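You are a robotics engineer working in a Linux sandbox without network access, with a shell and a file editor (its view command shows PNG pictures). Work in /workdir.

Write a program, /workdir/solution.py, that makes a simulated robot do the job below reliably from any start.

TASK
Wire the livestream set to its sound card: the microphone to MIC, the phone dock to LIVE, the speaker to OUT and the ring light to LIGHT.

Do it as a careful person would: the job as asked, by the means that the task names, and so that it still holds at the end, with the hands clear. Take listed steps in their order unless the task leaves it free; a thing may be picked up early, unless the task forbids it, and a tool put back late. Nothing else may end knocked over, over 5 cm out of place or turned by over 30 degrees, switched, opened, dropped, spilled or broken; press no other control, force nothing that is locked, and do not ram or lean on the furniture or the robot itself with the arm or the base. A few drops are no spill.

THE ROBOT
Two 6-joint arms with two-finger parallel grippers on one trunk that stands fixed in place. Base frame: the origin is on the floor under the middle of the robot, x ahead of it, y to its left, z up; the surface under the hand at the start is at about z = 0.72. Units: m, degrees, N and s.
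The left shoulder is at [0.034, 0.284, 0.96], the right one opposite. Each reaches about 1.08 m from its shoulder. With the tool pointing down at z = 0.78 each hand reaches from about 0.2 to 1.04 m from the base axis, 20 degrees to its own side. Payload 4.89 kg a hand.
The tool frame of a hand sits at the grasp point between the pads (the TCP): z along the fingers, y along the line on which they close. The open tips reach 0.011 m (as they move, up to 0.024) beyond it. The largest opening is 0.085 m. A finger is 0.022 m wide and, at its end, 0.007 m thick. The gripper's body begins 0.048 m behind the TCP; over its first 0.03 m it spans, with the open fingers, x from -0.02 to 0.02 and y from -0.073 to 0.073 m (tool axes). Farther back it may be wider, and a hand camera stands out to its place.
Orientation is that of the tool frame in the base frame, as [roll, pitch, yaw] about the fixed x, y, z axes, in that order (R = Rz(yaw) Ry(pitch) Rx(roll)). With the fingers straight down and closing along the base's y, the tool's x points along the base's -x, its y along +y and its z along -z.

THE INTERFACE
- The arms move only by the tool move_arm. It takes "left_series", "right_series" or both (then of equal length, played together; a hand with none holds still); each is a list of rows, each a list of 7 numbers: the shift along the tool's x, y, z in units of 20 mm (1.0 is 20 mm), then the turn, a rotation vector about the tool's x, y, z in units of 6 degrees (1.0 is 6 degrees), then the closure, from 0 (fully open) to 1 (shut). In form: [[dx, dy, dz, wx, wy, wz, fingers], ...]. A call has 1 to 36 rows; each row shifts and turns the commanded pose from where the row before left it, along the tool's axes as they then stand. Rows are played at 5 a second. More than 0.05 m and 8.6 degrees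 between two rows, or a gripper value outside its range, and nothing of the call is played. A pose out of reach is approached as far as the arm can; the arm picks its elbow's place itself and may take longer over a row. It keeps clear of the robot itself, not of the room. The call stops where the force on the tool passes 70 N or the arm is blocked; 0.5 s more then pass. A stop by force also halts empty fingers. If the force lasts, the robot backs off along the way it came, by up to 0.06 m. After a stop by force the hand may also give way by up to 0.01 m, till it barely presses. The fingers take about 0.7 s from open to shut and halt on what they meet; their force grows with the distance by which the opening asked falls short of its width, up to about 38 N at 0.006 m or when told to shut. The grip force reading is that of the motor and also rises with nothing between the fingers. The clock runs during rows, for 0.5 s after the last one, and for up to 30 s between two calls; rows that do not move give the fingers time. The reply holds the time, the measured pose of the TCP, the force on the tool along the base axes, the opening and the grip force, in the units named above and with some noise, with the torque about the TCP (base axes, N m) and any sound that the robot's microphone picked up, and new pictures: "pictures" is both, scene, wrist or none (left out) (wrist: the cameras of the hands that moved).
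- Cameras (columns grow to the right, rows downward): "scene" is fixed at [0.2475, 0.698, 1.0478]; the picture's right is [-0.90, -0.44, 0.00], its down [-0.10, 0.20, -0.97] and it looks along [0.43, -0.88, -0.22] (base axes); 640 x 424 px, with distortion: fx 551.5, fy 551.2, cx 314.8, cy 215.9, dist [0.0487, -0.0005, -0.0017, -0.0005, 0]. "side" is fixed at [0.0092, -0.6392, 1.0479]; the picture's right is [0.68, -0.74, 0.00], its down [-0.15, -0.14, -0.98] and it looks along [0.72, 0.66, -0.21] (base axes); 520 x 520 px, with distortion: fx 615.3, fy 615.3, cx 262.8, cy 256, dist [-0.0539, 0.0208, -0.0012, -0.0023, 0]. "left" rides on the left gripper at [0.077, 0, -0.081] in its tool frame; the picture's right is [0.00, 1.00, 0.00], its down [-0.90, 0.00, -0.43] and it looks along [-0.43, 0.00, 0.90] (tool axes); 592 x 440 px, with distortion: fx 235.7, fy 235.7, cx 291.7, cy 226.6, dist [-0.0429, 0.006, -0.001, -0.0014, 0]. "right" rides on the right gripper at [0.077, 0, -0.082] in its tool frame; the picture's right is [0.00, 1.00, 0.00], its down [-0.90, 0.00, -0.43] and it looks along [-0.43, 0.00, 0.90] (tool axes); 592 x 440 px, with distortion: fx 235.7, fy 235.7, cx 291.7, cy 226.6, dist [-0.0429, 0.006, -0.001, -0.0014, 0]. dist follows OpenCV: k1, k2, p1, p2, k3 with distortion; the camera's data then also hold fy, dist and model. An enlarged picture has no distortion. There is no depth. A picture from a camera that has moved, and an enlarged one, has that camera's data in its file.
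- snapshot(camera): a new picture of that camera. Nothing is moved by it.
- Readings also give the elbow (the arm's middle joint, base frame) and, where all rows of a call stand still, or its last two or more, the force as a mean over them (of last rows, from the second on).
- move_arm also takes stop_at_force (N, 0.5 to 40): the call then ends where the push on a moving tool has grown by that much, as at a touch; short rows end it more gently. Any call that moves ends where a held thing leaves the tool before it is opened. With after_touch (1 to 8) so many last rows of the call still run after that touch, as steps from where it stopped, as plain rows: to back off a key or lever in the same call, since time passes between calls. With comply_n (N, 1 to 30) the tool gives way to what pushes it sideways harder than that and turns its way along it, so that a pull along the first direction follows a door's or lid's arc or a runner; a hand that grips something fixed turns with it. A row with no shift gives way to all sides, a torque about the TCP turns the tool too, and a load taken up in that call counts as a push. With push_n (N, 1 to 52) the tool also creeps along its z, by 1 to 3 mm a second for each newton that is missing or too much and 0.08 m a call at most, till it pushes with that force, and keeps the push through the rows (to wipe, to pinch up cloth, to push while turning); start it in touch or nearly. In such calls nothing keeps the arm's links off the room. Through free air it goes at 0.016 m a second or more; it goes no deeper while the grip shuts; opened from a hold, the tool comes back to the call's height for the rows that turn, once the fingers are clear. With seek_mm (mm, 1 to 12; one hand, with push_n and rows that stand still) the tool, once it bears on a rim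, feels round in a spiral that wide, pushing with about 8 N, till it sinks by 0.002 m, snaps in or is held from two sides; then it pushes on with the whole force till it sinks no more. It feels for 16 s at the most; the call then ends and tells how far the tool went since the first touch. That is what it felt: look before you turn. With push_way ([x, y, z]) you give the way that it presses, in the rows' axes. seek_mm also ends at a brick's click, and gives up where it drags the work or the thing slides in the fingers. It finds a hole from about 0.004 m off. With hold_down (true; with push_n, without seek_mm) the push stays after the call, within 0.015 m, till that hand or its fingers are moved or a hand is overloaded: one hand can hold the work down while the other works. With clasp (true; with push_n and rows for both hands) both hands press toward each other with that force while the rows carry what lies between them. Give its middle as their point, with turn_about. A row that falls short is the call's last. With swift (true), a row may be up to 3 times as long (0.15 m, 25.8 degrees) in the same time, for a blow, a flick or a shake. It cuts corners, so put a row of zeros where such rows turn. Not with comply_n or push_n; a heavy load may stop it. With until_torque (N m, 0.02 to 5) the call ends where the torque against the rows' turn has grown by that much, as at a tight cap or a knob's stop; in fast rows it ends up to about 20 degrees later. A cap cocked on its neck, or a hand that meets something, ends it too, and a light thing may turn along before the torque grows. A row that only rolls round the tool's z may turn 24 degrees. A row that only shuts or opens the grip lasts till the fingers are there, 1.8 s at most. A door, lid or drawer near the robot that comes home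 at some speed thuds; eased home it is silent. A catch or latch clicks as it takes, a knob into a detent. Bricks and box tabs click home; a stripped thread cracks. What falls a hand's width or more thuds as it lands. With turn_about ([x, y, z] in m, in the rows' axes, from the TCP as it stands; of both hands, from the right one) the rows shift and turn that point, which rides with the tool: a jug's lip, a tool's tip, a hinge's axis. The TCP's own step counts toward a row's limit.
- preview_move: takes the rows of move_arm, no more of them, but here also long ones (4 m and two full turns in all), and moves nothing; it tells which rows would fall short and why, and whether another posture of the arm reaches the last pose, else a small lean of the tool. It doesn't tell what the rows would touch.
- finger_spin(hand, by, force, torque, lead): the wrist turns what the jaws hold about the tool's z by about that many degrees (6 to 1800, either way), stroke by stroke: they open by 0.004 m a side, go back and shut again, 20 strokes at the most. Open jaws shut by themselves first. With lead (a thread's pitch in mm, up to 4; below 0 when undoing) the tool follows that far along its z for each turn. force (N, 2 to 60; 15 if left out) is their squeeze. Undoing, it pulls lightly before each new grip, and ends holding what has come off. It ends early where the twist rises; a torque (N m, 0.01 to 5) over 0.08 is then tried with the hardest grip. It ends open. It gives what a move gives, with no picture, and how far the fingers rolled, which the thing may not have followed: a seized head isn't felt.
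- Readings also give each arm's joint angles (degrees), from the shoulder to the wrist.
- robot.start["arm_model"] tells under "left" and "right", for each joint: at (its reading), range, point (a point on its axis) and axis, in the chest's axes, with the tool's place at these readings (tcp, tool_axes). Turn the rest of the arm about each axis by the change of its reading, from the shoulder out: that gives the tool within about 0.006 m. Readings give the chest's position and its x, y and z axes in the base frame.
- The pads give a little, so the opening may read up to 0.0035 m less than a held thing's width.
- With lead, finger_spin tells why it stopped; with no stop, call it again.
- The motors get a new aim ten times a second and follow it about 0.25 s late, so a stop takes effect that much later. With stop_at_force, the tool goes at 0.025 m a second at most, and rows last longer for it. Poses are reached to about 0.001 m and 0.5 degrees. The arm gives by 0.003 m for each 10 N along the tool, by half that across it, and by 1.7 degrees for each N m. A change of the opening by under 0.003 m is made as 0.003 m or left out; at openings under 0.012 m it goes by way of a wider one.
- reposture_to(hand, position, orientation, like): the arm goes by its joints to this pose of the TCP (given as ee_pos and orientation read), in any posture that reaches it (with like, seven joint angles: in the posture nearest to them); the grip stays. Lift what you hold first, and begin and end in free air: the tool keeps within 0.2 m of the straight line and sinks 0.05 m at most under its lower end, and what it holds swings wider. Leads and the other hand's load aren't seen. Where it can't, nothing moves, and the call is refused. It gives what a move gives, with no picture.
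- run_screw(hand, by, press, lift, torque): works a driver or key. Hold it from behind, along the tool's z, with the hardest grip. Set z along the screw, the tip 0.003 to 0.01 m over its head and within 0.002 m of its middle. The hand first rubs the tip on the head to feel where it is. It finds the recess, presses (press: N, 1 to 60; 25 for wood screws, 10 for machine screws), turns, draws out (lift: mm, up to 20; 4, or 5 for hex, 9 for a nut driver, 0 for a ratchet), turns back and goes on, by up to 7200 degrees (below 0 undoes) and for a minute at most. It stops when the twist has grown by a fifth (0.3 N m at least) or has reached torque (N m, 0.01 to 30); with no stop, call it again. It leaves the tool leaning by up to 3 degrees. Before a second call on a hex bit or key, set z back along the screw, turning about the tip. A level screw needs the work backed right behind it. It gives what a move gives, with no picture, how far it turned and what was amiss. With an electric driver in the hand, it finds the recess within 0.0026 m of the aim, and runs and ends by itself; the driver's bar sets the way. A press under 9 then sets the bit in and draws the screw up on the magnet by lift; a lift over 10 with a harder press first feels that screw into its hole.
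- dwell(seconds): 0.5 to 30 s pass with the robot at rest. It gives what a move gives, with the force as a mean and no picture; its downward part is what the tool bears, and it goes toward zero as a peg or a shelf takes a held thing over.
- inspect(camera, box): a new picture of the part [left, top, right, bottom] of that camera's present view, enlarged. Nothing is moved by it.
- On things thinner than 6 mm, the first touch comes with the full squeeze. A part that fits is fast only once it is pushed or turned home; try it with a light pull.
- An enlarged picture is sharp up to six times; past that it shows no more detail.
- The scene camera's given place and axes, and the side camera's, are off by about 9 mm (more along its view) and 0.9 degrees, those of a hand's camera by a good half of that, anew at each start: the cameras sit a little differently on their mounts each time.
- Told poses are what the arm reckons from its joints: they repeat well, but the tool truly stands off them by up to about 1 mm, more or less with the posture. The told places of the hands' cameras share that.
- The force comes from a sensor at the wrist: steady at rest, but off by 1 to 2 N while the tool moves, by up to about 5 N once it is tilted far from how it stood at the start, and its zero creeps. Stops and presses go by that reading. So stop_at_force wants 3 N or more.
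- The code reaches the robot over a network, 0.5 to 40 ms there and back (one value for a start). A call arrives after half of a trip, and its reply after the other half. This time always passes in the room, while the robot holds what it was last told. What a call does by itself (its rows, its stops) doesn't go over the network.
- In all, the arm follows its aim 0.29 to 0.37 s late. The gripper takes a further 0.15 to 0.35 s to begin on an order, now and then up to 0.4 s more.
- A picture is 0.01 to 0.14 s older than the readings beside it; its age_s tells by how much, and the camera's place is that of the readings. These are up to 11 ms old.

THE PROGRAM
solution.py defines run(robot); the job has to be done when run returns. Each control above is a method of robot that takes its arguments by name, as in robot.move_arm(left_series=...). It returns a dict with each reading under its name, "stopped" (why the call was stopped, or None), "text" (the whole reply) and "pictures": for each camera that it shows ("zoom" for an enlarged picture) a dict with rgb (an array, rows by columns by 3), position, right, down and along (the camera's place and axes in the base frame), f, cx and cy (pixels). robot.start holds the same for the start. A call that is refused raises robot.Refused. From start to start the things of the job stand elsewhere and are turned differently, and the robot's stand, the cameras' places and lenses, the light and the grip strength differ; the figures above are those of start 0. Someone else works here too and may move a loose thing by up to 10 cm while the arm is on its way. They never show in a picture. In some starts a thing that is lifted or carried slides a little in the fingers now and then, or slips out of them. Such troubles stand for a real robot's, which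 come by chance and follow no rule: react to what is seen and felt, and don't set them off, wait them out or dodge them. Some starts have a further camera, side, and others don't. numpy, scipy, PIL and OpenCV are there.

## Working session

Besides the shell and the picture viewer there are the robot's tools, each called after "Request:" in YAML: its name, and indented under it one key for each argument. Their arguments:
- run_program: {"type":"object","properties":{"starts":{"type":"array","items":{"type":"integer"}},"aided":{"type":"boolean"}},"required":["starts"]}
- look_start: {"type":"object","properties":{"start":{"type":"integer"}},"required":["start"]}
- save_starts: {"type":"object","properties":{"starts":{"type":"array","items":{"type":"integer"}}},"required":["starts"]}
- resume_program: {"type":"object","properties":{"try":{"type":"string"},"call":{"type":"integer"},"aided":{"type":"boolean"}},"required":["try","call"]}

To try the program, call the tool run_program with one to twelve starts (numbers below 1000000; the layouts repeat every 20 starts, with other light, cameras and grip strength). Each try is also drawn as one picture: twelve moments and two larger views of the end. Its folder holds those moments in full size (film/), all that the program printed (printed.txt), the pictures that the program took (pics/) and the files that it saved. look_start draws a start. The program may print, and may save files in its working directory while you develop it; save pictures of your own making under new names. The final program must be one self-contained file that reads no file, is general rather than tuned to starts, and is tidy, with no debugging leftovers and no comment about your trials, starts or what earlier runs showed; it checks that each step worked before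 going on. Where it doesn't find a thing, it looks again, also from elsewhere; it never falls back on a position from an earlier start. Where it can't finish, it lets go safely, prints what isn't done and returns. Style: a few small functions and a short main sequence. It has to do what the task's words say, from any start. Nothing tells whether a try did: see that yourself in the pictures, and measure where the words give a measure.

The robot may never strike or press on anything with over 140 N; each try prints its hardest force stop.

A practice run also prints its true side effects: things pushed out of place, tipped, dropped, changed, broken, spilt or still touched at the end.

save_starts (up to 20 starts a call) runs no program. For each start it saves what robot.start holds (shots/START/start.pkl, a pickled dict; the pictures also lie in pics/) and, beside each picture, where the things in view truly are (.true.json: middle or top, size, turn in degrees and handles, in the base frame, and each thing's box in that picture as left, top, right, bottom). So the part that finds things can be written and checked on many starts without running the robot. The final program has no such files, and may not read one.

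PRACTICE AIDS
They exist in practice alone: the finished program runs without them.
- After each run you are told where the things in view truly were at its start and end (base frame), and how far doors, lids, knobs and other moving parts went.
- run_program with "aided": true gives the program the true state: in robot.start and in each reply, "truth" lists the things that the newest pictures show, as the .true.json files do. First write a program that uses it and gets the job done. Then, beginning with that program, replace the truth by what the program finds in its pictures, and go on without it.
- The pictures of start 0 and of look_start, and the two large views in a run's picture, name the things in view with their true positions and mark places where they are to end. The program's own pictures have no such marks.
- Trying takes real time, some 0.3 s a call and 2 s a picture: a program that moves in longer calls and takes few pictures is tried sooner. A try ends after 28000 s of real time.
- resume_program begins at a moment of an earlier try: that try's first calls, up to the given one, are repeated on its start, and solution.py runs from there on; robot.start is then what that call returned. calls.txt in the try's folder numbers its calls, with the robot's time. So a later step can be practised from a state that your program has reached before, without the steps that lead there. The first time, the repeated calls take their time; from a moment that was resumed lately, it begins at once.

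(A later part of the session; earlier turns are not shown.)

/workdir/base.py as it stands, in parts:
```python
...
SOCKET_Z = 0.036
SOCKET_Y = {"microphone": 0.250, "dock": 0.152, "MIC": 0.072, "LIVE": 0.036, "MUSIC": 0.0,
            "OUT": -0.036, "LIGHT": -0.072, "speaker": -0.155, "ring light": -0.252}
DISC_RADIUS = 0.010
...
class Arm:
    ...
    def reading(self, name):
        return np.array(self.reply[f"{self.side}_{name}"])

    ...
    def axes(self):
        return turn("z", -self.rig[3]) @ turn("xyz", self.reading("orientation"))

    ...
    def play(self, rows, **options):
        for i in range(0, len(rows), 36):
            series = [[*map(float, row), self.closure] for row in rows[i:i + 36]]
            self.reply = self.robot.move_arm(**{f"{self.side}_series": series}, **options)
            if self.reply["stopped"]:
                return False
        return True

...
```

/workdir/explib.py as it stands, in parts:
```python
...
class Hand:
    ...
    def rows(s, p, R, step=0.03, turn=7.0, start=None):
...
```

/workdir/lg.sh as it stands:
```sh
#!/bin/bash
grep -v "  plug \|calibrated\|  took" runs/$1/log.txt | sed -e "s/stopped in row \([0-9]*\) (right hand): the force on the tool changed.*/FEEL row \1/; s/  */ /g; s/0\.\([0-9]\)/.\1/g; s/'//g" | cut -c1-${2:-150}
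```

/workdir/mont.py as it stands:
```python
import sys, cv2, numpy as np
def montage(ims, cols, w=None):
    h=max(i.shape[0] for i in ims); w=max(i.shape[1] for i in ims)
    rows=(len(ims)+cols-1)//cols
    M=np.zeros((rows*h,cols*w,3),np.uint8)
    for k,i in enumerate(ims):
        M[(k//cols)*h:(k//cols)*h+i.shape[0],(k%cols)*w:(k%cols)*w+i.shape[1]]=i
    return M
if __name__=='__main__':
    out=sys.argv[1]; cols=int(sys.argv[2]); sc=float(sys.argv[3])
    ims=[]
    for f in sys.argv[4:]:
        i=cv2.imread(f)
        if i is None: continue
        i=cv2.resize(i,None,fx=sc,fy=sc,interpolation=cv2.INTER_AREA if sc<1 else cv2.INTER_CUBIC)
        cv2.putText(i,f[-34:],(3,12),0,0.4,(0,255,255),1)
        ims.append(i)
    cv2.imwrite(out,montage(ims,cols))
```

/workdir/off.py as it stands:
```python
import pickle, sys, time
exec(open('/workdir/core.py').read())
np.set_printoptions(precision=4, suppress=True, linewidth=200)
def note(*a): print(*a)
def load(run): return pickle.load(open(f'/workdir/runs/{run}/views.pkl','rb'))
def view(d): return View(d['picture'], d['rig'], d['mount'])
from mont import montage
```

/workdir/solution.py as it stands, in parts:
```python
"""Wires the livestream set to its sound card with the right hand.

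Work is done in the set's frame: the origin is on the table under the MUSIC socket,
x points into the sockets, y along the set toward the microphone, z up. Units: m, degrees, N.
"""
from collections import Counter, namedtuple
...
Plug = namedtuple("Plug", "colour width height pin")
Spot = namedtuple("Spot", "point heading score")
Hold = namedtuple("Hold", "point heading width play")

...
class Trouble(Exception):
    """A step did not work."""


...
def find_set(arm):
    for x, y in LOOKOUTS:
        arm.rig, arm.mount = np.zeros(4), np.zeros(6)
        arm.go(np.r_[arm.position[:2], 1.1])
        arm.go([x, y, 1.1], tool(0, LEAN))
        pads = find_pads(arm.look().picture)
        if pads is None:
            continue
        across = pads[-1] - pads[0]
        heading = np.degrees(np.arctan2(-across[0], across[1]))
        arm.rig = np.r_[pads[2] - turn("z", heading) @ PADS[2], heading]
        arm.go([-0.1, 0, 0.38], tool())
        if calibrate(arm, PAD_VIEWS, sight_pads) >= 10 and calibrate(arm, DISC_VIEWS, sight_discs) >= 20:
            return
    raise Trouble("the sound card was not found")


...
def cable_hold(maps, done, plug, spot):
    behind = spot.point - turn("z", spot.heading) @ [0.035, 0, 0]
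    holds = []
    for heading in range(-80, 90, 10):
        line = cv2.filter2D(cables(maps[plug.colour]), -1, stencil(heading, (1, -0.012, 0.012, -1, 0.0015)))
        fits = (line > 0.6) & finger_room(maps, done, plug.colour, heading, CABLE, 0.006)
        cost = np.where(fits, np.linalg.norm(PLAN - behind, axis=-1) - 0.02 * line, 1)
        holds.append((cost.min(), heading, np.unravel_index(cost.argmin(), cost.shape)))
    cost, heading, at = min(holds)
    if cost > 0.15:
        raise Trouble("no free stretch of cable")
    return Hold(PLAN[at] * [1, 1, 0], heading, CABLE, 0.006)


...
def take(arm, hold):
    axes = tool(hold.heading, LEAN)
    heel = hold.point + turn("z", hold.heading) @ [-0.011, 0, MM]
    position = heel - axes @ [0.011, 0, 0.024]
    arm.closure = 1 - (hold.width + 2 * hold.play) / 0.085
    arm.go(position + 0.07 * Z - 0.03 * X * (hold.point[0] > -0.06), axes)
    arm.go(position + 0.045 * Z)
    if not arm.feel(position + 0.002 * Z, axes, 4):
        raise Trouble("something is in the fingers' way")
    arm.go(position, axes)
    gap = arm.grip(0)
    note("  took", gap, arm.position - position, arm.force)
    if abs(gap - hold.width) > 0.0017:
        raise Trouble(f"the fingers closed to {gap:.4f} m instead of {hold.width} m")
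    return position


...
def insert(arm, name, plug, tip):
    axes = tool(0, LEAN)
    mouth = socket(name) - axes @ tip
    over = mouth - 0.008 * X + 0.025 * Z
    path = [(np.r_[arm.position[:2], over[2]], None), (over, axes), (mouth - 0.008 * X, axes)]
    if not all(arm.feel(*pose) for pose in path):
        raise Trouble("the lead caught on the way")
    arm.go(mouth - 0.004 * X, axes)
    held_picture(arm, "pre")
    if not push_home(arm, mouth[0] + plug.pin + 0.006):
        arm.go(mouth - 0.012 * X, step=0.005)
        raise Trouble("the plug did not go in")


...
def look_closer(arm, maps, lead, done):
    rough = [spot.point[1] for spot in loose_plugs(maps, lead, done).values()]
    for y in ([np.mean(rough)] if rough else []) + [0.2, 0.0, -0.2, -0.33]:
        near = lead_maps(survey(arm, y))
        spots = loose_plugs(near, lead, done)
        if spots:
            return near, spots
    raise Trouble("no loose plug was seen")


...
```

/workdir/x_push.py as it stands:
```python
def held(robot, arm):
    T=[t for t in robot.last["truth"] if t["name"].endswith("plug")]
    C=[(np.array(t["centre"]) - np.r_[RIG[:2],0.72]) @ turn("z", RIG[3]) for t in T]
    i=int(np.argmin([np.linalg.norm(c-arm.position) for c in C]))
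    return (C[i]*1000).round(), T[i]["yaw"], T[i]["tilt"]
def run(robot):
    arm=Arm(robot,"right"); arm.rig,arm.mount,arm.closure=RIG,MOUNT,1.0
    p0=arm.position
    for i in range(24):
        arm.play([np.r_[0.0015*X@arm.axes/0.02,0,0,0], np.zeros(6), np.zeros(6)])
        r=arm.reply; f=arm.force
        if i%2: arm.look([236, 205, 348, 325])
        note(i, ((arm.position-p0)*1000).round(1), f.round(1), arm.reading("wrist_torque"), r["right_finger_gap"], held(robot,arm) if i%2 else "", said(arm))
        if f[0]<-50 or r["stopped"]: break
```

View /workdir/v/m.png

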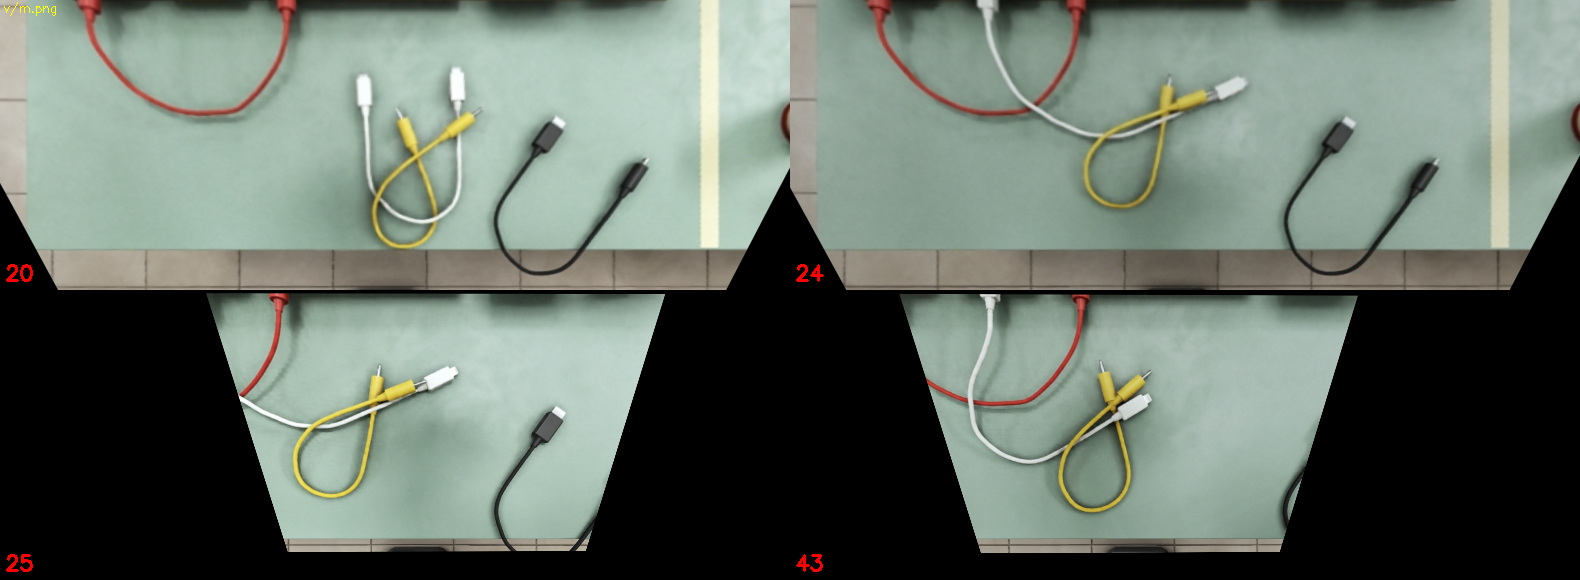

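```bash
cd /workdir && cat > raws.py <<'E'
"""raws.py cols scale run:k ... : raw views"""
exec(open('off.py').read())
ims=[]; C={}
for a in sys.argv[3:]:
    run,k=a.split(':'); V=C.setdefault(run,None) or load(run); C[run]=V
    im=V[int(k)]['picture']['rgb'][::-1,::-1,::-1].copy(); im=cv2.resize(im,None,fx=float(sys.argv[2]),fy=float(sys.argv[2]),interpolation=cv2.INTER_AREA)
    cv2.putText(im,a[-8:],(5,20),0,0.6,(0,0,255),2); ims.append(im)
cv2.imwrite('v/m.png',montage(ims,int(sys.argv[1])))
E
python3 raws.py 3 1 014_start31:{20,25,26,30,109} 014_start33:48
```

```text
(no output)
```

View /workdir/v/m.png

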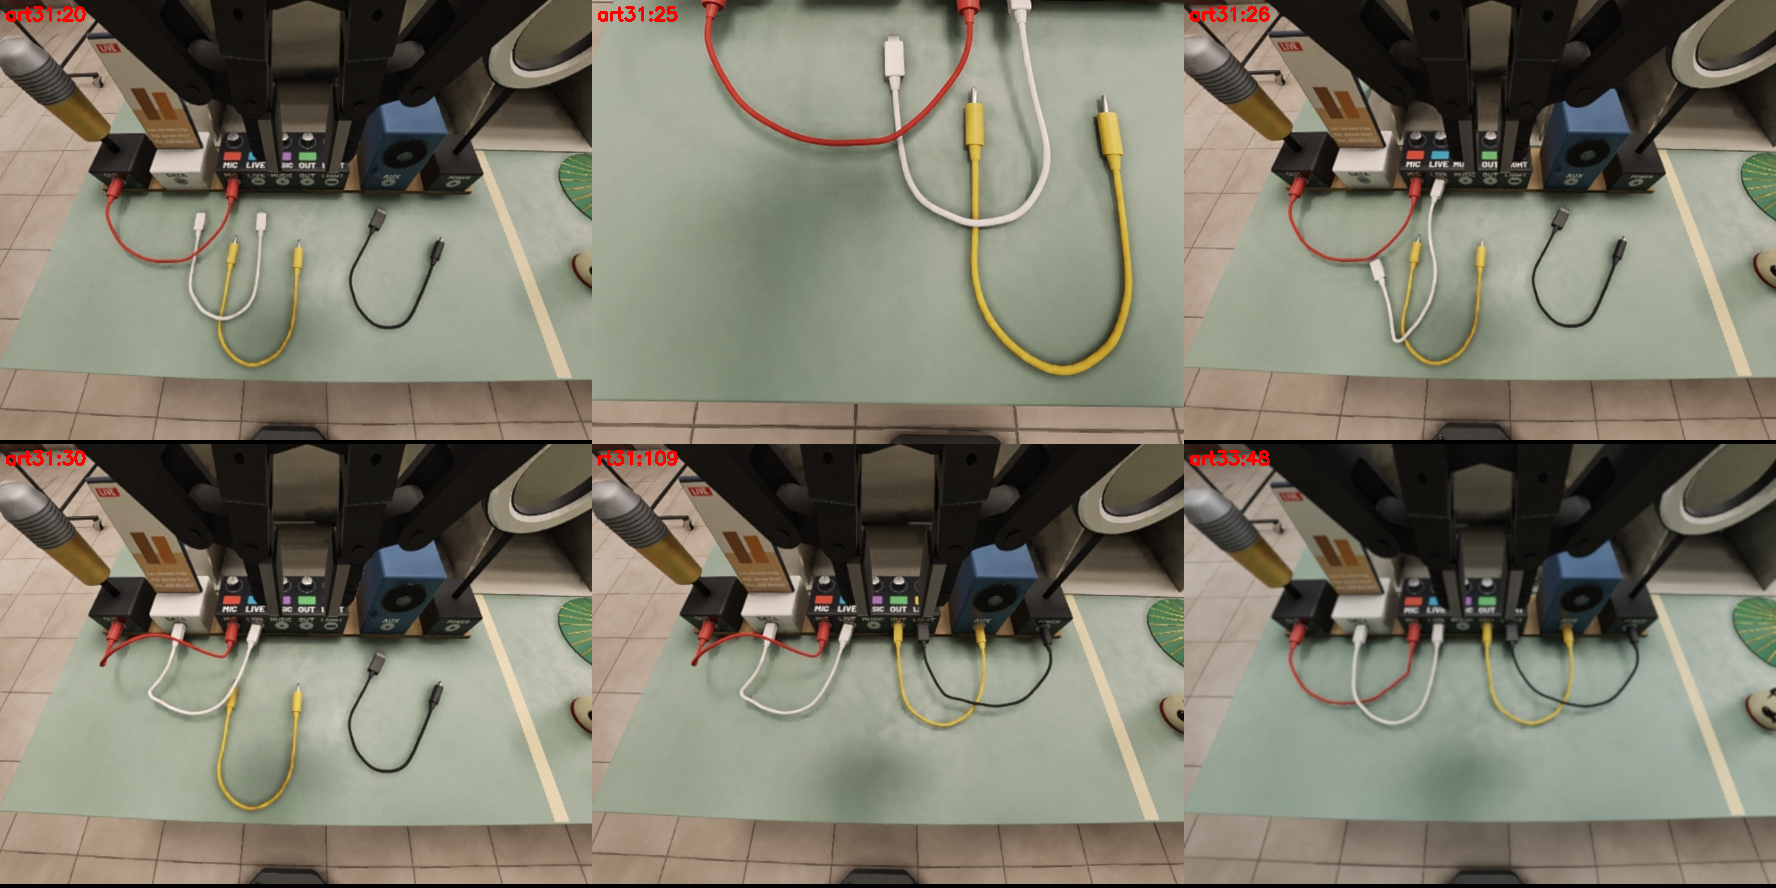

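```bash
cd /workdir && cp core.py core_v3.py && cat > core.py <<'E'
"""Wires the livestream set to its sound card with the right hand.

Work is done in the set's frame: the origin is on the table under the card's middle socket,
x points into the sockets, y along the set toward the microphone, z up. Units: m, degrees, N.
"""
from collections import namedtuple
from itertools import product

import cv2
import numpy as np
from scipy.optimize import least_squares
from scipy.spatial.transform import Rotation

End = namedtuple("End", "name y colour width height pin")  # a socket and the plug that belongs in it
Spot = namedtuple("Spot", "point heading score")           # a plug's body as seen on the table
Hold = namedtuple("Hold", "point heading width play")      # a place for the fingers

LEADS = [(End("MIC", 0.072, "red", 0.015, 0.015, 0.030), End("microphone", 0.250, "red", 0.015, 0.015, 0.030)),
         (End("dock", 0.152, "white", 0.014, 0.010, 0.007), End("LIVE", 0.036, "white", 0.014, 0.010, 0.007)),
         (End("speaker", -0.155, "yellow", 0.012, 0.012, 0.014), End("OUT", -0.036, "yellow", 0.012, 0.012, 0.014)),
         (End("LIGHT", -0.072, "black", 0.017, 0.011, 0.010), End("ring light", -0.252, "black", 0.012, 0.012, 0.010))]
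ENDS = [end for lead in LEADS for end in lead]
BODY, CABLE_WIDTH, CABLE_REACH = 0.028, 0.003, 0.26
TABLE_Z, SOCKET_Z, DISC_RADIUS = 0.72, 0.036, 0.010
PADS = np.array([(0.0275, 0.036 * i, 0.061) for i in range(-2, 3)])
PAD_HUES = [46, 133, 275, 203, 4]

LOOKOUTS = [(0.58, -0.05), (0.55, -0.20), (0.70, -0.20), (0.50, 0.15), (0.45, -0.05), (0.55, -0.35)]
PAD_VIEWS = [(0.0, 0.20, 0, -10), (0.0, 0.16, 35, 15), (0.0, 0.16, -35, 15), (0.0, 0.14, 0, 45)]
DISC_VIEWS = [(0.17, 0.11, -35, 30), (0.10, 0.08, 0, 10), (0.03, 0.11, 40, 30), (0.0, 0.12, 0, 45),
              (-0.05, 0.11, -40, 30), (-0.12, 0.08, 0, 10), (-0.18, 0.11, 35, 30)]
LEAN, MAX_HEADING, MAX_OPENING = 15, 85, 0.085
MM = 0.001
X, Y, Z = np.eye(3)


class Trouble(Exception):
    """A step did not work."""


# ---------------------------------------------------------------- geometry

def turn(axes, degrees):
    return Rotation.from_euler(axes, degrees, degrees=True).as_matrix()


def tool(heading=0.0, lean=0.0):
    """Tool axes with the fingers down, their tips leaning toward the heading."""
    return turn("yz", [-lean, heading]) @ np.diag([-1.0, 1.0, -1.0])


def ahead(place, distance):
    return place.point + distance * turn("z", place.heading)[:, 0]


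def socket(end):
    return np.array([0.0, end.y, SOCKET_Z])


def span(a, b):
    """Distance as seen from above."""
    return np.linalg.norm((a - b)[..., :2], axis=-1)


def grid(xs, ys, zs):
    return np.stack(np.meshgrid(xs, ys, zs, indexing="ij"), -1).squeeze()


def ramp(value, low, high):
    return np.clip((value - low) / (high - low), 0, 1).astype(np.float32)


PLAN = grid(np.arange(-0.29, 0.0, MM), np.arange(-0.42, 0.37, MM), 0.005)
TABLE = (PLAN[..., 0] > -0.248) & (PLAN[..., 0] < -0.010) & (PLAN[..., 1] < 0.340)


def cell(point):
    return tuple(np.rint((point - PLAN[0, 0])[:2] / MM).astype(int).clip(0, np.subtract(TABLE.shape, 1)))


def least(cost):
    """The point on the table where a map over the plan is lowest."""
    return PLAN[np.unravel_index(cost.argmin(), cost.shape)] * [1, 1, 0]


class View:
    """A hand camera's picture, placed in the set's frame and corrected for the camera's true mount."""

    def __init__(self, picture, frame=np.zeros(4), mount=np.zeros(6)):
        told = np.column_stack([picture["right"], picture["down"], picture["along"]])
        self.picture = picture
        self.position = (picture["position"] + told @ mount[:3] - frame[:3]) @ turn("z", frame[3])
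        self.axes = turn("z", -frame[3]) @ told @ turn("xyz", mount[3:])

    def pixels(self, points):
        p = self.picture
        local = (points - self.position) @ self.axes
        x, y = np.moveaxis(local[..., :2] / np.maximum(local[..., 2:], MM), -1, 0)
        k1, k2, p1, p2, _ = p.get("dist", np.zeros(5))
        r2 = x * x + y * y
        gain = 1 + k1 * r2 + k2 * r2 * r2
        u = p["f"] * (x * gain + 2 * p1 * x * y + p2 * (r2 + 2 * x * x)) + p["cx"]
        v = p["f"] * (y * gain + 2 * p2 * x * y + p1 * (r2 + 2 * y * y)) + p["cy"]
        return np.stack([u, v], -1)

    def sample(self, points):
        """Colours at a grid of points; zero outside the picture."""
        image = cv2.GaussianBlur(np.maximum(self.picture["rgb"], 1).astype(np.float32), (0, 0), 0.6)
        return cv2.remap(image, self.pixels(points).astype(np.float32), None, cv2.INTER_LINEAR)


class Arm:
    """One arm, moved in a frame given by its origin and heading in the base frame."""

    def __init__(self, robot, side):
        self.robot, self.side, self.reply = robot, side, robot.start
        self.frame, self.mount, self.opening = np.zeros(4), np.zeros(6), MAX_OPENING

    def reading(self, name):
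        return np.array(self.reply[f"{self.side}_{name}"])

    @property
    def position(self):
        return (self.reading("ee_pos") - self.frame[:3]) @ turn("z", self.frame[3])

    @property
    def axes(self):
        return turn("z", -self.frame[3]) @ turn("xyz", self.reading("orientation"))

    @property
    def force(self):
        return self.reading("force") @ turn("z", self.frame[3])

    def play(self, rows, **options):
        """Plays the rows; false if they were stopped."""
        for i in range(0, len(rows), 36):
            series = [[*map(float, row), float(1 - self.opening / MAX_OPENING)] for row in rows[i:i + 36]]
            self.reply = self.robot.move_arm(**{f"{self.side}_series": series}, **options)
            if self.reply["stopped"]:
                return False
        return True

    def go(self, position, axes=None, step=0.03, **options):
        shift, start = position - self.position, self.axes
        spin = Rotation.from_matrix(np.eye(3) if axes is None else start.T @ axes).as_rotvec(degrees=True)
        count = int(max(np.linalg.norm(shift) / step, np.linalg.norm(spin) / 7)) + 1
        frames = [start @ Rotation.from_rotvec(spin * i / count, degrees=True).as_matrix() for i in range(count)]
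        return self.play([np.r_[shift @ frame / 0.02, spin / 6] / count for frame in frames], **options)

    def rise(self, height):
        if self.position[2] < height:
            self.go(np.r_[self.position[:2], height])

    def feel(self, position, axes=None, limit=5):
        """Goes slowly and gives up at a light touch."""
        return self.go(position, axes, step=0.01, stop_at_force=limit)

    def grip(self, opening):
        self.opening = min(opening, MAX_OPENING)
        self.play(np.zeros((4, 6)))
        return float(self.reading("finger_gap"))

    def look(self, box=None):
        if box is None:
            picture = self.robot.snapshot(camera=self.side)["pictures"][self.side]
        else:
            picture = self.robot.inspect(camera=self.side, box=box)["pictures"]["zoom"]
        return View(picture, self.frame, self.mount)


# ---------------------------------------------------------------- finding the set

def find_pads(picture):
    """The sound card's row of five coloured pads in the base frame, or None."""
    view, step = View(picture), 0.002
    offsets = np.arange(-0.6, 0.6, step)
    points = grid(view.position[0] + 0.2 + offsets, view.position[1] + offsets, TABLE_Z + PADS[0, 2])
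    cast = picture["rgb"].mean((0, 1)).astype(np.float32)
    balanced = view.sample(points) / 255 * cast.mean() / cast
    hue, saturation, value = np.moveaxis(cv2.cvtColor(balanced, cv2.COLOR_RGB2HSV), -1, 0)
    vivid = ramp(saturation * value, 0, 0.15)
    pads = [cv2.blur(vivid * (np.abs((hue - pad + 180) % 360 - 180) < 22), (7, 7)) for pad in PAD_HUES]
    middles = np.argwhere(pads[2] >= 0.5 * pads[2].max())[:5000, None]
    across = turn("z", np.arange(360))[:, :2, 1] / step
    places = [np.rint(middles + y * across).astype(int).clip(0, len(offsets) - 1).reshape(-1, 2) for y in PADS[:, 1]]
    scores = np.prod([pad[tuple(at.T)] for pad, at in zip(pads, places)], 0)
    if scores.max() < 0.2:
        return None
    near = [span(points, points[tuple(at[scores.argmax()])]) < 0.02 for at in places]
    return np.array([np.average(points[m], 0, pad[m] ** 2) for pad, m in zip(pads, near)])


def find_disc(view, end):
    """The pixel at the middle of the grey disc around a socket, or None."""
    sight = socket(end) - view.position
    if sight[0] < 0.5 * np.linalg.norm(sight):
        return None
    step, half = 0.00025, 48
    radius = np.hypot(*np.mgrid[-half:half + 1, -half:half + 1]) * step
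    disc = ((radius < DISC_RADIUS) != (end.name == "dock")).astype(np.float32)  # the dock is lighter than its disc
    rim = (np.abs(radius - DISC_RADIUS) < 0.002).astype(np.float32)
    offsets = np.arange(-0.02, 0.02, step)
    points = socket(end) + grid(0.0, offsets, offsets)
    scores = cv2.matchTemplate(view.sample(points).mean(-1), disc, cv2.TM_CCOEFF_NORMED, mask=rim)
    scores[~(np.abs(scores) < 1)] = 0
    i, j = np.unravel_index(scores.argmax(), scores.shape)
    return view.pixels(points[i + half, j + half]) if scores[i, j] > 0.72 else None


def sight_pads(view):
    pads = find_pads(view.picture)
    return [] if pads is None else list(zip(PADS, View(view.picture).pixels(pads)))


def sight_discs(view):
    found = [(socket(end), find_disc(view, end)) for end in ENDS]
    return [(point, pixel) for point, pixel in found if pixel is not None]


def calibrate(arm, poses, sight):
    """Fits the set's frame and the camera's mount to landmarks seen from several poses; counts those that agree."""
    seen = []
    for y, z, heading, lean in poses:
        arm.go([0, y, z] + turn("z", heading) @ [-0.1, 0, 0], tool(heading, lean))
        view = arm.look()
        seen += [(view.picture, point, pixel) for point, pixel in sight(view)]

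    def misfit(x):
        errors = [View(picture, x[:4], x[4:]).pixels(point) - pixel for picture, point, pixel in seen]
        return np.r_[np.ravel(errors), x[4:7] / 0.01, x[7:]]

    fit = least_squares(misfit, np.r_[arm.frame, arm.mount], loss="soft_l1", f_scale=0.5, x_scale="jac")
    arm.frame, arm.mount = fit.x[:4], fit.x[4:]
    note("calibrated", np.sum(np.hypot(*fit.fun[:-6].reshape(-1, 2).T) < 1.5), len(seen), arm.frame, arm.mount)
    return np.sum(np.hypot(*fit.fun[:-6].reshape(-1, 2).T) < 1.5)


def find_set(arm):
    """Puts the arm into the set's frame."""
    for x, y in LOOKOUTS:
        arm.frame, arm.mount = np.zeros(4), np.zeros(6)
        arm.rise(1.1)
        arm.go([x, y, 1.1], tool(0, LEAN))
        pads = find_pads(arm.look().picture)
        if pads is None:
            continue
        across = pads[-1] - pads[0]
        heading = np.degrees(np.arctan2(-across[0], across[1]))
        arm.frame = np.r_[pads[2] - turn("z", heading) @ PADS[2], heading]
        arm.go([-0.1, 0, 0.38], tool())
        if calibrate(arm, PAD_VIEWS, sight_pads) >= 10 and calibrate(arm, DISC_VIEWS, sight_discs) >= 18:
            return
    raise Trouble("the sound card was not found")


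# ---------------------------------------------------------------- finding plugs and cables

def lead_covers(view):
    """For each lead's colour, how far each cell of the plan is covered by it, judged against the bare table."""
    plan = view.sample(PLAN)
    seen = TABLE & (cv2.erode(plan[..., 0], np.ones((5, 5))) > 0)
    table = np.median(plan[seen], 0)
    alike = seen & (np.ptp(np.log((plan + 8) / (table + 8)), axis=-1) < 0.12)
    bare = cv2.medianBlur(np.where(alike[..., None], plan, table).astype(np.uint8), 51)
    r, g, b = np.moveaxis(np.log((plan + 8) / (bare + 8.0)), -1, 0)
    light, grey = (r + g + b) / 3, cv2.GaussianBlur((r + b) / 2 - g, (0, 0), 0.8)
    covers = {"red": ramp(r - g, 0.35, 0.75),
              "yellow": ramp(g - b, 0.25, 0.55) * ramp(r - g, 0.8, 0.5) * ramp(light, -0.9, -0.6),
              "white": ramp(light, 0.04, 0.16) * ramp(grey, 0.015, 0.04) * ramp(r - b, 0.18, 0.12),
              "black": np.maximum(ramp(light, -0.1, -0.25) * ramp(grey, 0.02, 0.06), ramp(light, -0.6, -1.0))}
    covers["black"] *= 1 - cv2.dilate(covers["red"] + covers["yellow"], np.ones((5, 5))).clip(0, 1)
    return {colour: cover * seen for colour, cover in covers.items()}


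def match(cover, heading, *boxes):
    """Weighted mean cover in boxes (weight, back, front, inner, outer) on both sides of a heading, at each cell."""
    offsets = np.arange(-45, 46) * MM
    along, across = np.moveaxis(grid(offsets, offsets, 0.0) @ turn("z", heading)[:, :2], -1, 0)
    stencil = 0
    for weight, back, front, inner, outer in boxes:
        inside = (ramp(np.minimum(along - back, front - along), -MM / 2, MM / 2)
                  * ramp(np.minimum(np.abs(across) - inner, outer - np.abs(across)), -MM / 2, MM / 2))
        stencil = stencil + weight * inside / inside.sum()
    return cv2.filter2D(cover, -1, stencil)


def find_plugs(cover, end):
    """Places where a body of this plug's size has its cable behind it and bare table around it."""
    half, side = BODY / 2, end.width / 2
    shape = [(0.8, -half, half, -1, side), (0.2, -half - 0.02, -half, -1, 0.002),
             (-0.6, -half, half, side + MM, side + 0.004), (-0.2, half + MM, half + 0.006, -1, side),
             (-0.2, -half - 0.005, -half - MM, 0.0045, side + 0.002)]
    headings = np.arange(-180, 180, 5)
    scores = np.stack([match(cover, heading, *shape) - 0.05 * (abs(heading) > 100) for heading in headings])
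    best, found = scores.max(0), []
    while best.max() > 0.5 and len(found) < 4:
        point = least(-best)
        found.append(Spot(point, headings[scores[(..., *cell(point))].argmax()], best.max()))
        best[span(PLAN, point) < 0.02] = 0
    return found


def cables(cover):
    """The cover without its short pieces, such as bright pins."""
    _, labels, boxes, _ = cv2.connectedComponentsWithStats((cover > 0.5).astype(np.uint8))
    return cover * (labels > 0) * (np.hypot(boxes[:, 2], boxes[:, 3]) > 40)[labels]


def distance_from(mask):
    return cv2.distanceTransform((mask == 0).astype(np.uint8), cv2.DIST_L2, 3) * MM


class Scene:
    """The leads in one picture. A lead with both ends done stands out from the set as an arch."""

    def __init__(self, view, done):
        self.eye, self.done, self.covers = view.position, done, lead_covers(view)

    def others(self, colour):
        return sum(cover for other, cover in self.covers.items() if other != colour)

    def loose_plugs(self, lead):
        """The lead's plugs on the table, each under the end that its size and side suit best."""
        seated = [socket(end) - 0.02 * X for end in lead if end in self.done]
        options = [[(end, spot) for spot in find_plugs(self.covers[end.colour], end)
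                    if all(span(spot.point, point) > 0.03 for point in seated)]
                   for end in lead if end not in self.done]
        choices = [[option] for option in sum(options, [])]
        choices += [pair for pair in product(*options) if span(pair[0][1].point, pair[-1][1].point) > 0.015]
        return dict(max(choices, default=[], key=lambda c: sum(spot.score + spot.point[1] * end.y for end, spot in c)))

    def filled(self, end):
        """Whether a lead of the right colour stands out from the socket."""
        ray = socket(end) - 0.038 * X - self.eye
        i, j = cell(self.eye + ray * (PLAN[0, 0, 2] - self.eye[2]) / ray[2])
        return self.covers[end.colour][i - 6:i + 6, j - 7:j + 8].max(1).mean() > 0.4

    def arch_distance(self, target=None):
        """Distance from the arches and what they enclose; the inside of one that spans the target's socket is free."""
        zone = np.zeros(TABLE.shape, np.uint8)
        for a, b in filter(self.done.issuperset, LEADS):
            cable = (cables(self.covers[a.colour]) > 0) & (np.abs(PLAN[..., 1] - (a.y + b.y) / 2) < 0.13)
            hull = cv2.convexHull(np.vstack([np.argwhere(cable), cell(socket(a)), cell(socket(b))])[:, ::-1].astype(np.int32))
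            zone[cable] = 1
            if target is None or (target.y - a.y) * (target.y - b.y) > 0:
                cv2.fillConvexPoly(zone, hull, 1)
        return distance_from(zone)

    def finger_room(self, colour, heading, width, play):
        """Where the fingers can come down around something this wide and meet no other lead, nor the hand the set."""
        inner, outer = width / 2 + MM, width / 2 + play + 0.009
        load = (match(self.others(colour), heading, (1, -0.013, 0.013, inner, outer))
                + match(self.covers[colour], heading, (1, -0.013, 0.013, inner + 0.003, outer)))
        return (load < 0.015) & (PLAN[..., 0] < -max(0.02, 0.085 * abs(np.sin(np.radians(heading)))))

    def plug_hold(self, end, spot):
        """A hold on the plug's body, or None."""
        arches = self.arch_distance(end)
        if abs(spot.heading) > MAX_HEADING or arches[cell(ahead(spot, BODY / 2 + end.pin))] < 0.008:
            return None
        for play in (0.0055, 0.0035):
            room = self.finger_room(end.colour, spot.heading, end.width, play) & (arches > 0.025)
            for shift in (-0.004, -0.007, -0.001, -0.010, 0.002):
                if room[cell(ahead(spot, shift))]:
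                    return Hold(ahead(spot, shift), spot.heading, end.width, play)
        return None

    def cable_hold(self, colour, near):
        """The nearest hold on a straight, free stretch of cable."""
        cable, clear, holds = cables(self.covers[colour]), self.arch_distance() > 0.025, []
        for heading in range(-MAX_HEADING, MAX_HEADING + 1, 10):
            line = match(cable, heading, (1, -0.012, 0.012, -1, 0.0015))
            fits = (line > 0.6) & clear & self.finger_room(colour, heading, CABLE_WIDTH, 0.006)
            cost = np.where(fits, span(PLAN, near) - 0.02 * line, 1)
            holds.append((cost.min(), heading, least(cost)))
        cost, heading, point = min(holds)
        if cost > 0.15:
            raise Trouble("no free stretch of cable")
        return Hold(point, heading, CABLE_WIDTH, 0.006)

    def lead_in_way(self, end, spot):
        """The colour of a loose lead that lies against this plug, or None."""
        loose = [a.colour for a, b in LEADS if a.colour != end.colour and self.done.isdisjoint((a, b))]
        return next((c for c in loose if distance_from(cables(self.covers[c]))[cell(spot.point)] < 0.028), None)

    def free_shift(self, lead, spot, hold):
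        """The least drag that takes a plug to bare table, with its lead neither pulled taut nor over the edge."""
        room = np.minimum(distance_from(cables(self.others(lead[0].colour))), self.arch_distance() - 0.01)
        shifts = (PLAN - spot.point) * [1, 1, 0]
        fits = (PLAN[..., 0] > -0.19) & (PLAN[..., 0] < -0.07) & (span(PLAN, spot.point) > 0.02)
        for x, y, _ in (plug.point for plug in self.loose_plugs(lead).values()):
            fits &= (shifts[..., 0] >= min(0, -0.2 - x)) & (np.abs(shifts[..., 1] + y) < 0.32)
        for end in self.done.intersection(lead):
            fits &= span(hold.point + shifts, socket(end)) < CABLE_REACH - span(hold.point, spot.point)
        if not fits.any():
            raise Trouble("no place to drag the plug to")
        cost = np.linalg.norm(shifts * [1, 1.5, 0], axis=-1) + 2 * shifts[..., 0].clip(0) + 10 * (0.032 - room).clip(0)
        return least(np.where(fits, cost, np.inf)) - spot.point


def overview(arm, done, y=-0.03):
    arm.rise(0.1)
    arm.go([-0.11, y, 0.25], tool())
    return Scene(arm.look(), done)


def close_view(arm, done, y):
    arm.go([-0.083, y, 0.2], tool())
    return Scene(arm.look([126, 0, 458, 248]), done)


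def search(arm, lead, done):
    """An overview that shows loose plugs of the lead, and those plugs."""
    for y in (-0.03, -0.22, 0.15):
        scene = overview(arm, done, y)
        plugs = scene.loose_plugs(lead)
        if plugs:
            return scene, plugs
    raise Trouble("no loose plug was seen")


# ---------------------------------------------------------------- handling leads

def take(arm, hold):
    """Grips with the fingers' heels just above the hold's point and checks the width of what they hold."""
    axes = tool(hold.heading, LEAN)
    position = ahead(hold, -0.011) + MM * Z - axes @ [0.011, 0, 0.024]
    arm.opening = hold.width + 2 * hold.play
    arm.go(position + 0.07 * Z - 0.03 * X * (hold.point[0] > -0.06), axes)
    arm.go(position + 0.045 * Z)
    if not arm.feel(position + 0.002 * Z, axes, 4):
        raise Trouble("something is in the fingers' way")
    arm.go(position, axes)
    gap = arm.grip(0)
    note("  took", gap, arm.position - position, arm.force)
    if abs(gap - hold.width) > 0.0017:
        raise Trouble(f"the fingers closed to {gap:.4f} m instead of {hold.width} m")
    return position


def let_go(arm):
    if arm.opening == 0:
        arm.grip(arm.reading("finger_gap") + 0.008)
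    if arm.position[2] < 0.1:
        arm.feel(arm.position - 0.05 * arm.axes[:, 2], limit=8)


def drag(arm, hold, shift, swing=0):
    """Pulls a lead over the table by its cable, first away from the set, then along it."""
    note("  drag", hold.point, hold.heading, "by", shift, swing)
    position = take(arm, hold)
    turned = tool(np.clip(hold.heading + swing, -MAX_HEADING, MAX_HEADING), LEAN)
    path = [(position + 0.006 * Z, None), (position + shift * X + 0.006 * Z, None),
            (position + shift + 0.006 * Z, turned), (position + shift + 0.002 * Z, turned)]
    if not all(arm.feel(*pose, limit=4) for pose in path):
        raise Trouble("the lead caught while it was dragged")


def push_home(arm, travel, most):
    """Pushes straight in, step by step, and takes the load off again; true if the plug was heard to snap in."""
    deepest, rest, home = arm.position[0] + travel, arm.force[0], False
    for _ in range(30):
        moved = arm.go(arm.position + 0.0025 * X)
        home |= "snap" in arm.reply["text"]
        trace(arm, deepest, rest)
        if not moved or rest - arm.force[0] > (12 if home else most) or arm.position[0] > deepest:
            break
    trace(arm, home)
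    for _ in range(6):
        if rest - arm.force[0] > 3:
            arm.go(arm.position - (rest - arm.force[0]) / 7000 * X)
    return home


def insert(arm, end, tip):
    """Carries the held plug, whose tip is given in the tool's frame, over the arches and into its socket."""
    axes = tool(0, LEAN)
    mouth = socket(end) - axes @ tip
    over = mouth - 0.008 * X + 0.025 * Z
    path = [(np.r_[arm.position[:2], over[2]], None), (over, axes), (mouth - 0.008 * X, axes)]
    if not all(arm.feel(*pose) for pose in path):
        raise Trouble("the plug caught or slipped on the way")
    arm.go(mouth - 0.004 * X, axes)
    held_picture(arm, "pre")
    if not push_home(arm, end.pin + 0.010, 40):
        arm.go(mouth - 0.012 * X, step=0.005)
        raise Trouble("the plug did not go in")


def plug_in(arm, end, spot, hold):
    """Takes a plug from the table to its socket; lays it back if it does not go in."""
    note("  hold", end.name, *hold)
    position = take(arm, hold)
    held_picture(arm, "took")
    tip = ahead(spot, BODY / 2 + end.pin) + end.height / 2 * Z
    try:
        insert(arm, end, (tip - arm.position) @ arm.axes * [1, 0, 1])
    except Trouble:
        path = [np.r_[arm.position[:2], 0.08], np.r_[position[:2], 0.08], position + MM * Z]
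        if arm.reading("finger_gap") > CABLE_WIDTH:
            all(arm.feel(point) for point in path)
        raise


def press_home(arm, end):
    """Feels for a plug in the socket and presses it home; false if there is none."""
    note("  press", end.name)
    try:
        take(arm, Hold(socket(end) - [BODY / 2 + 0.007, 0, end.height / 2], 0, end.width, 0.008))
        push_home(arm, 0.008, 25)
        return True
    except Trouble:
        return False
    finally:
        let_go(arm)


# ---------------------------------------------------------------- the job

def advance(arm, lead, done, attempt, stuck):
    """Plugs in one end of the lead, or else makes room for the fingers at one."""
    whole, plugs = search(arm, lead, done)
    blocked = []
    for end, rough in plugs.items():
        near = close_view(arm, done, rough.point[1])
        for spot in [s for s in find_plugs(near.covers[end.colour], end) if span(s.point, rough.point) < 0.015][:1]:
            plan_picture(near, {end.name: spot})
            hold = near.plug_hold(end, spot)
            if hold and not stuck:
                plug_in(arm, end, spot, hold)
                done.add(end)
                return
            blocked.append((near, end, spot))
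    if not blocked:
        raise Trouble("the plug was gone at a closer look")
    near, end, spot = blocked[0]
    other = near.lead_in_way(end, spot)
    if other and attempt % 3 < 2:
        drag(arm, near.cable_hold(other, spot.point), -0.06 * Y)
    else:
        hold = near.cable_hold(end.colour, ahead(spot, -0.035))
        drag(arm, hold, whole.free_shift(lead, spot, hold), np.clip(spot.heading, -45, 45) - spot.heading)


def wire(arm, lead, done):
    """Works on a lead until both ends are in; false if there was trouble, which may have loosened one."""
    troubles, stuck = 0, False
    for attempt in range(12):
        if done.issuperset(lead):
            break
        try:
            advance(arm, lead, done, attempt, stuck)
            stuck = False
        except Trouble as trouble:
            note("  TROUBLE", trouble)
            print(f"{lead[0].colour} lead: {trouble}")
            troubles += 1
            stuck = troubles % 3 == 0
        let_go(arm)
    return troubles == 0


def check(arm, done, doubtful):
    """Looks at all sockets, and settles by touch those that are in doubt."""
    scene = overview(arm, done)
    for end in ENDS:
        if (end in done) != scene.filled(end) or end in done & doubtful:
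            done.discard(end)
            if press_home(arm, end):
                done.add(end)


def run(robot):
    spare, arm, done = Arm(robot, "left"), Arm(robot, "right"), set()
    try:
        spare.rise(1.12)
        spare.go([0.35, 0.55, 1.12])
        find_set(arm)
        for _ in range(3):
            if len(done) < len(ENDS):
                check(arm, done, {end for lead in LEADS if not wire(arm, lead, done) for end in lead})
        arm.rise(0.25)
    except (Trouble, robot.Refused) as trouble:
        print(trouble)
        let_go(arm)
    missing = [end.name for end in ENDS if end not in done]
    print("Not plugged in: " + ", ".join(missing) if missing else "All four leads are plugged in.")
E
cat > debug.py <<'E'


# ---- development aids
import pickle as _pickle
_LOG = open("log.txt", "w"); _VIEWS = []; _ROBOT = []; _TRACE = []
def note(*a):
    np.set_printoptions(precision=4, suppress=True, linewidth=200)
    print(f"[{len(_VIEWS):3d}]", *[round(float(x), 4) if isinstance(x, (float, np.floating)) else x for x in a], file=_LOG, flush=True)
def said(arm):
    return [l for l in arm.reply["text"].split("\n") if not l.startswith(("left", "right", "chest", "t:"))]
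def trace(arm, a, rest=None):
    if rest is None:
        note("  push", "SNAP" if a else "FAIL", "peak", max(f for _, f, _ in _TRACE), *[f"{x:.0f}:{f}{s}" for x, f, s in _TRACE[-6:]]); _TRACE.clear()
    else:
        _TRACE.append(((arm.position[0] - a + 0.006) * 1000, round(rest - arm.force[0]), "!" * ("snap" in arm.reply["text"])))
_look = Arm.look
def _logged(self, box=None):
    view = _look(self, box)
    _VIEWS.append(dict(picture=view.picture, rig=self.frame, mount=self.mount, position=self.position, axes=self.axes, truth=_ROBOT[0].last.get("truth"), tag=""))
    return view
Arm.look = _logged
def held_picture(arm, tag):
    if tag == "pre":
        arm.look([236, 205, 348, 325]); _VIEWS[-1]["tag"] = tag
def plan_picture(maps, spot):
    _VIEWS[-1]["tag"] = "close"; note("  sees", {k: (v.point[:2].round(3).tolist(), int(v.heading), round(float(v.score), 2)) for k, v in spot.items()})
class _Spy:
    def __init__(s, robot): s.robot, s.start, s.last, s.calls, s.Refused = robot, robot.start, robot.start, 0, robot.Refused
    def __getattr__(s, name):
        def call(**k):
            s.last = getattr(s.robot, name)(**k); s.calls += 1
            if s.last.get("stopped"): note("     stop in call", s.calls, s.last["stopped"][:130])
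            heard = [l for l in s.last["text"].split("\n") if l.startswith("heard") and l != "heard: snap"]
            if heard: note("     call", s.calls, heard)
            return s.last
        return call
def _verdict():
    d = _VIEWS[-1]; out = []
    for t in d["truth"] or []:
        if t["name"].endswith("plug"):
            c = (np.array(t["centre"]) - np.r_[d["rig"][:2], 0.72]) @ turn("z", d["rig"][3])
            end = min(ENDS, key=lambda e: abs(e.y - c[1]))
            ok = abs(end.y - c[1]) < 0.002 and abs(c[2] - SOCKET_Z) < 0.002
            out.append(f"{t['name'][0]}:{end.name}({c[0]*1000:.0f})" if ok else f"{t['name'][0]}:LOOSE{(c*1000).round().astype(int)}")
    note("VERDICT", *out)
_run = run
def run(robot):
    _ROBOT.append(_Spy(robot))
    try: _run(_ROBOT[0])
    finally:
        _verdict(); _pickle.dump(_VIEWS, open("views.pkl", "wb"))
E
cat >> off.py <<'E'
E={e.name:e for e in ENDS}
def true_plugs(d):
    out=[]
    for t in d['truth'] or []:
        if t['name'].endswith('plug'):
            c=(np.array(t['centre'])-np.r_[d['rig'][:2],0.72])@turn('z',d['rig'][3])
            out.append((t['name'].split()[0],c,(t['yaw']+90-d['rig'][3]+180)%360-180,t['tilt']))
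    return out
E
cat > t1.py <<'E'
exec(open('off.py').read())
def S(*n): return {E[k] for k in n}
V=load('014_start26'); sc=Scene(view(V[25]),S('MIC','microphone','dock')); p=sc.loose_plugs(LEADS[1]); print(p); print(sc.plug_hold(E['LIVE'],p[E['LIVE']]), sc.lead_in_way(E['LIVE'],p[E['LIVE']]), sc.cable_hold('yellow',p[E['LIVE']].point))
V=load('014_start31'); sc=Scene(view(V[25]),S('MIC','microphone','LIVE')); p=sc.loose_plugs(LEADS[1]); sp=p[E['dock']]; print(sp, sc.plug_hold(E['dock'],sp)); h=sc.cable_hold('white',ahead(sp,-0.035)); print(h, Scene(view(V[24]),sc.done).free_shift(LEADS[1],sp,h))
for run in ('014_start33','014_start31','014_start26','014_start29','014_start25','014_start35'):
    V=load(run); n=0
    for k,d in enumerate(V[:70]):
        if abs(d['position'][2]-0.25)<0.005 and abs(d['position'][0]+0.11)<0.005:
            sc=Scene(view(d),set()); f={e.name for e in ENDS if sc.filled(e)}; n+=1
            T={min(ENDS,key=lambda e:abs(e.y-t[1][1])).name for t in true_plugs(d) if t[1][2]>0.03}
            if f!=T: print(run,k,'extra',f-T,'missed',T-f)
    print(run,n)
E
python3 t1.py 2>&1 | cut -c1-330 | sed 's/array//g; s/np.[a-z0-9]*//g'
```

```text
{End(name='LIVE', y=0.036, colour='white', width=0.014, height=0.01, pin=0.007): Spot(point=([-0.087, -0.072,  0.   ]), heading=(-60), score=(0.733791708946228))}
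Hold(point=([-0.089 , -0.0685,  0.    ]), heading=(-60), width=0.014, play=0.0055) None Hold(point=([-0.144, -0.001,  0.   ]), heading=-5, width=0.003, play=0.006)
Spot(point=([-0.05 ,  0.124,  0.   ]), heading=(0), score=(0.8949435353279114)) Hold(point=([-0.054,  0.124,  0.   ]), heading=(0), width=0.014, play=0.0055)
Hold(point=([-0.134,  0.114,  0.   ]), heading=25, width=0.003, play=0.006) [-0.021 -0.088  0.   ]
014_start33 15
014_start31 13
014_start26 22
014_start29 12
014_start25 11
014_start35 10
```

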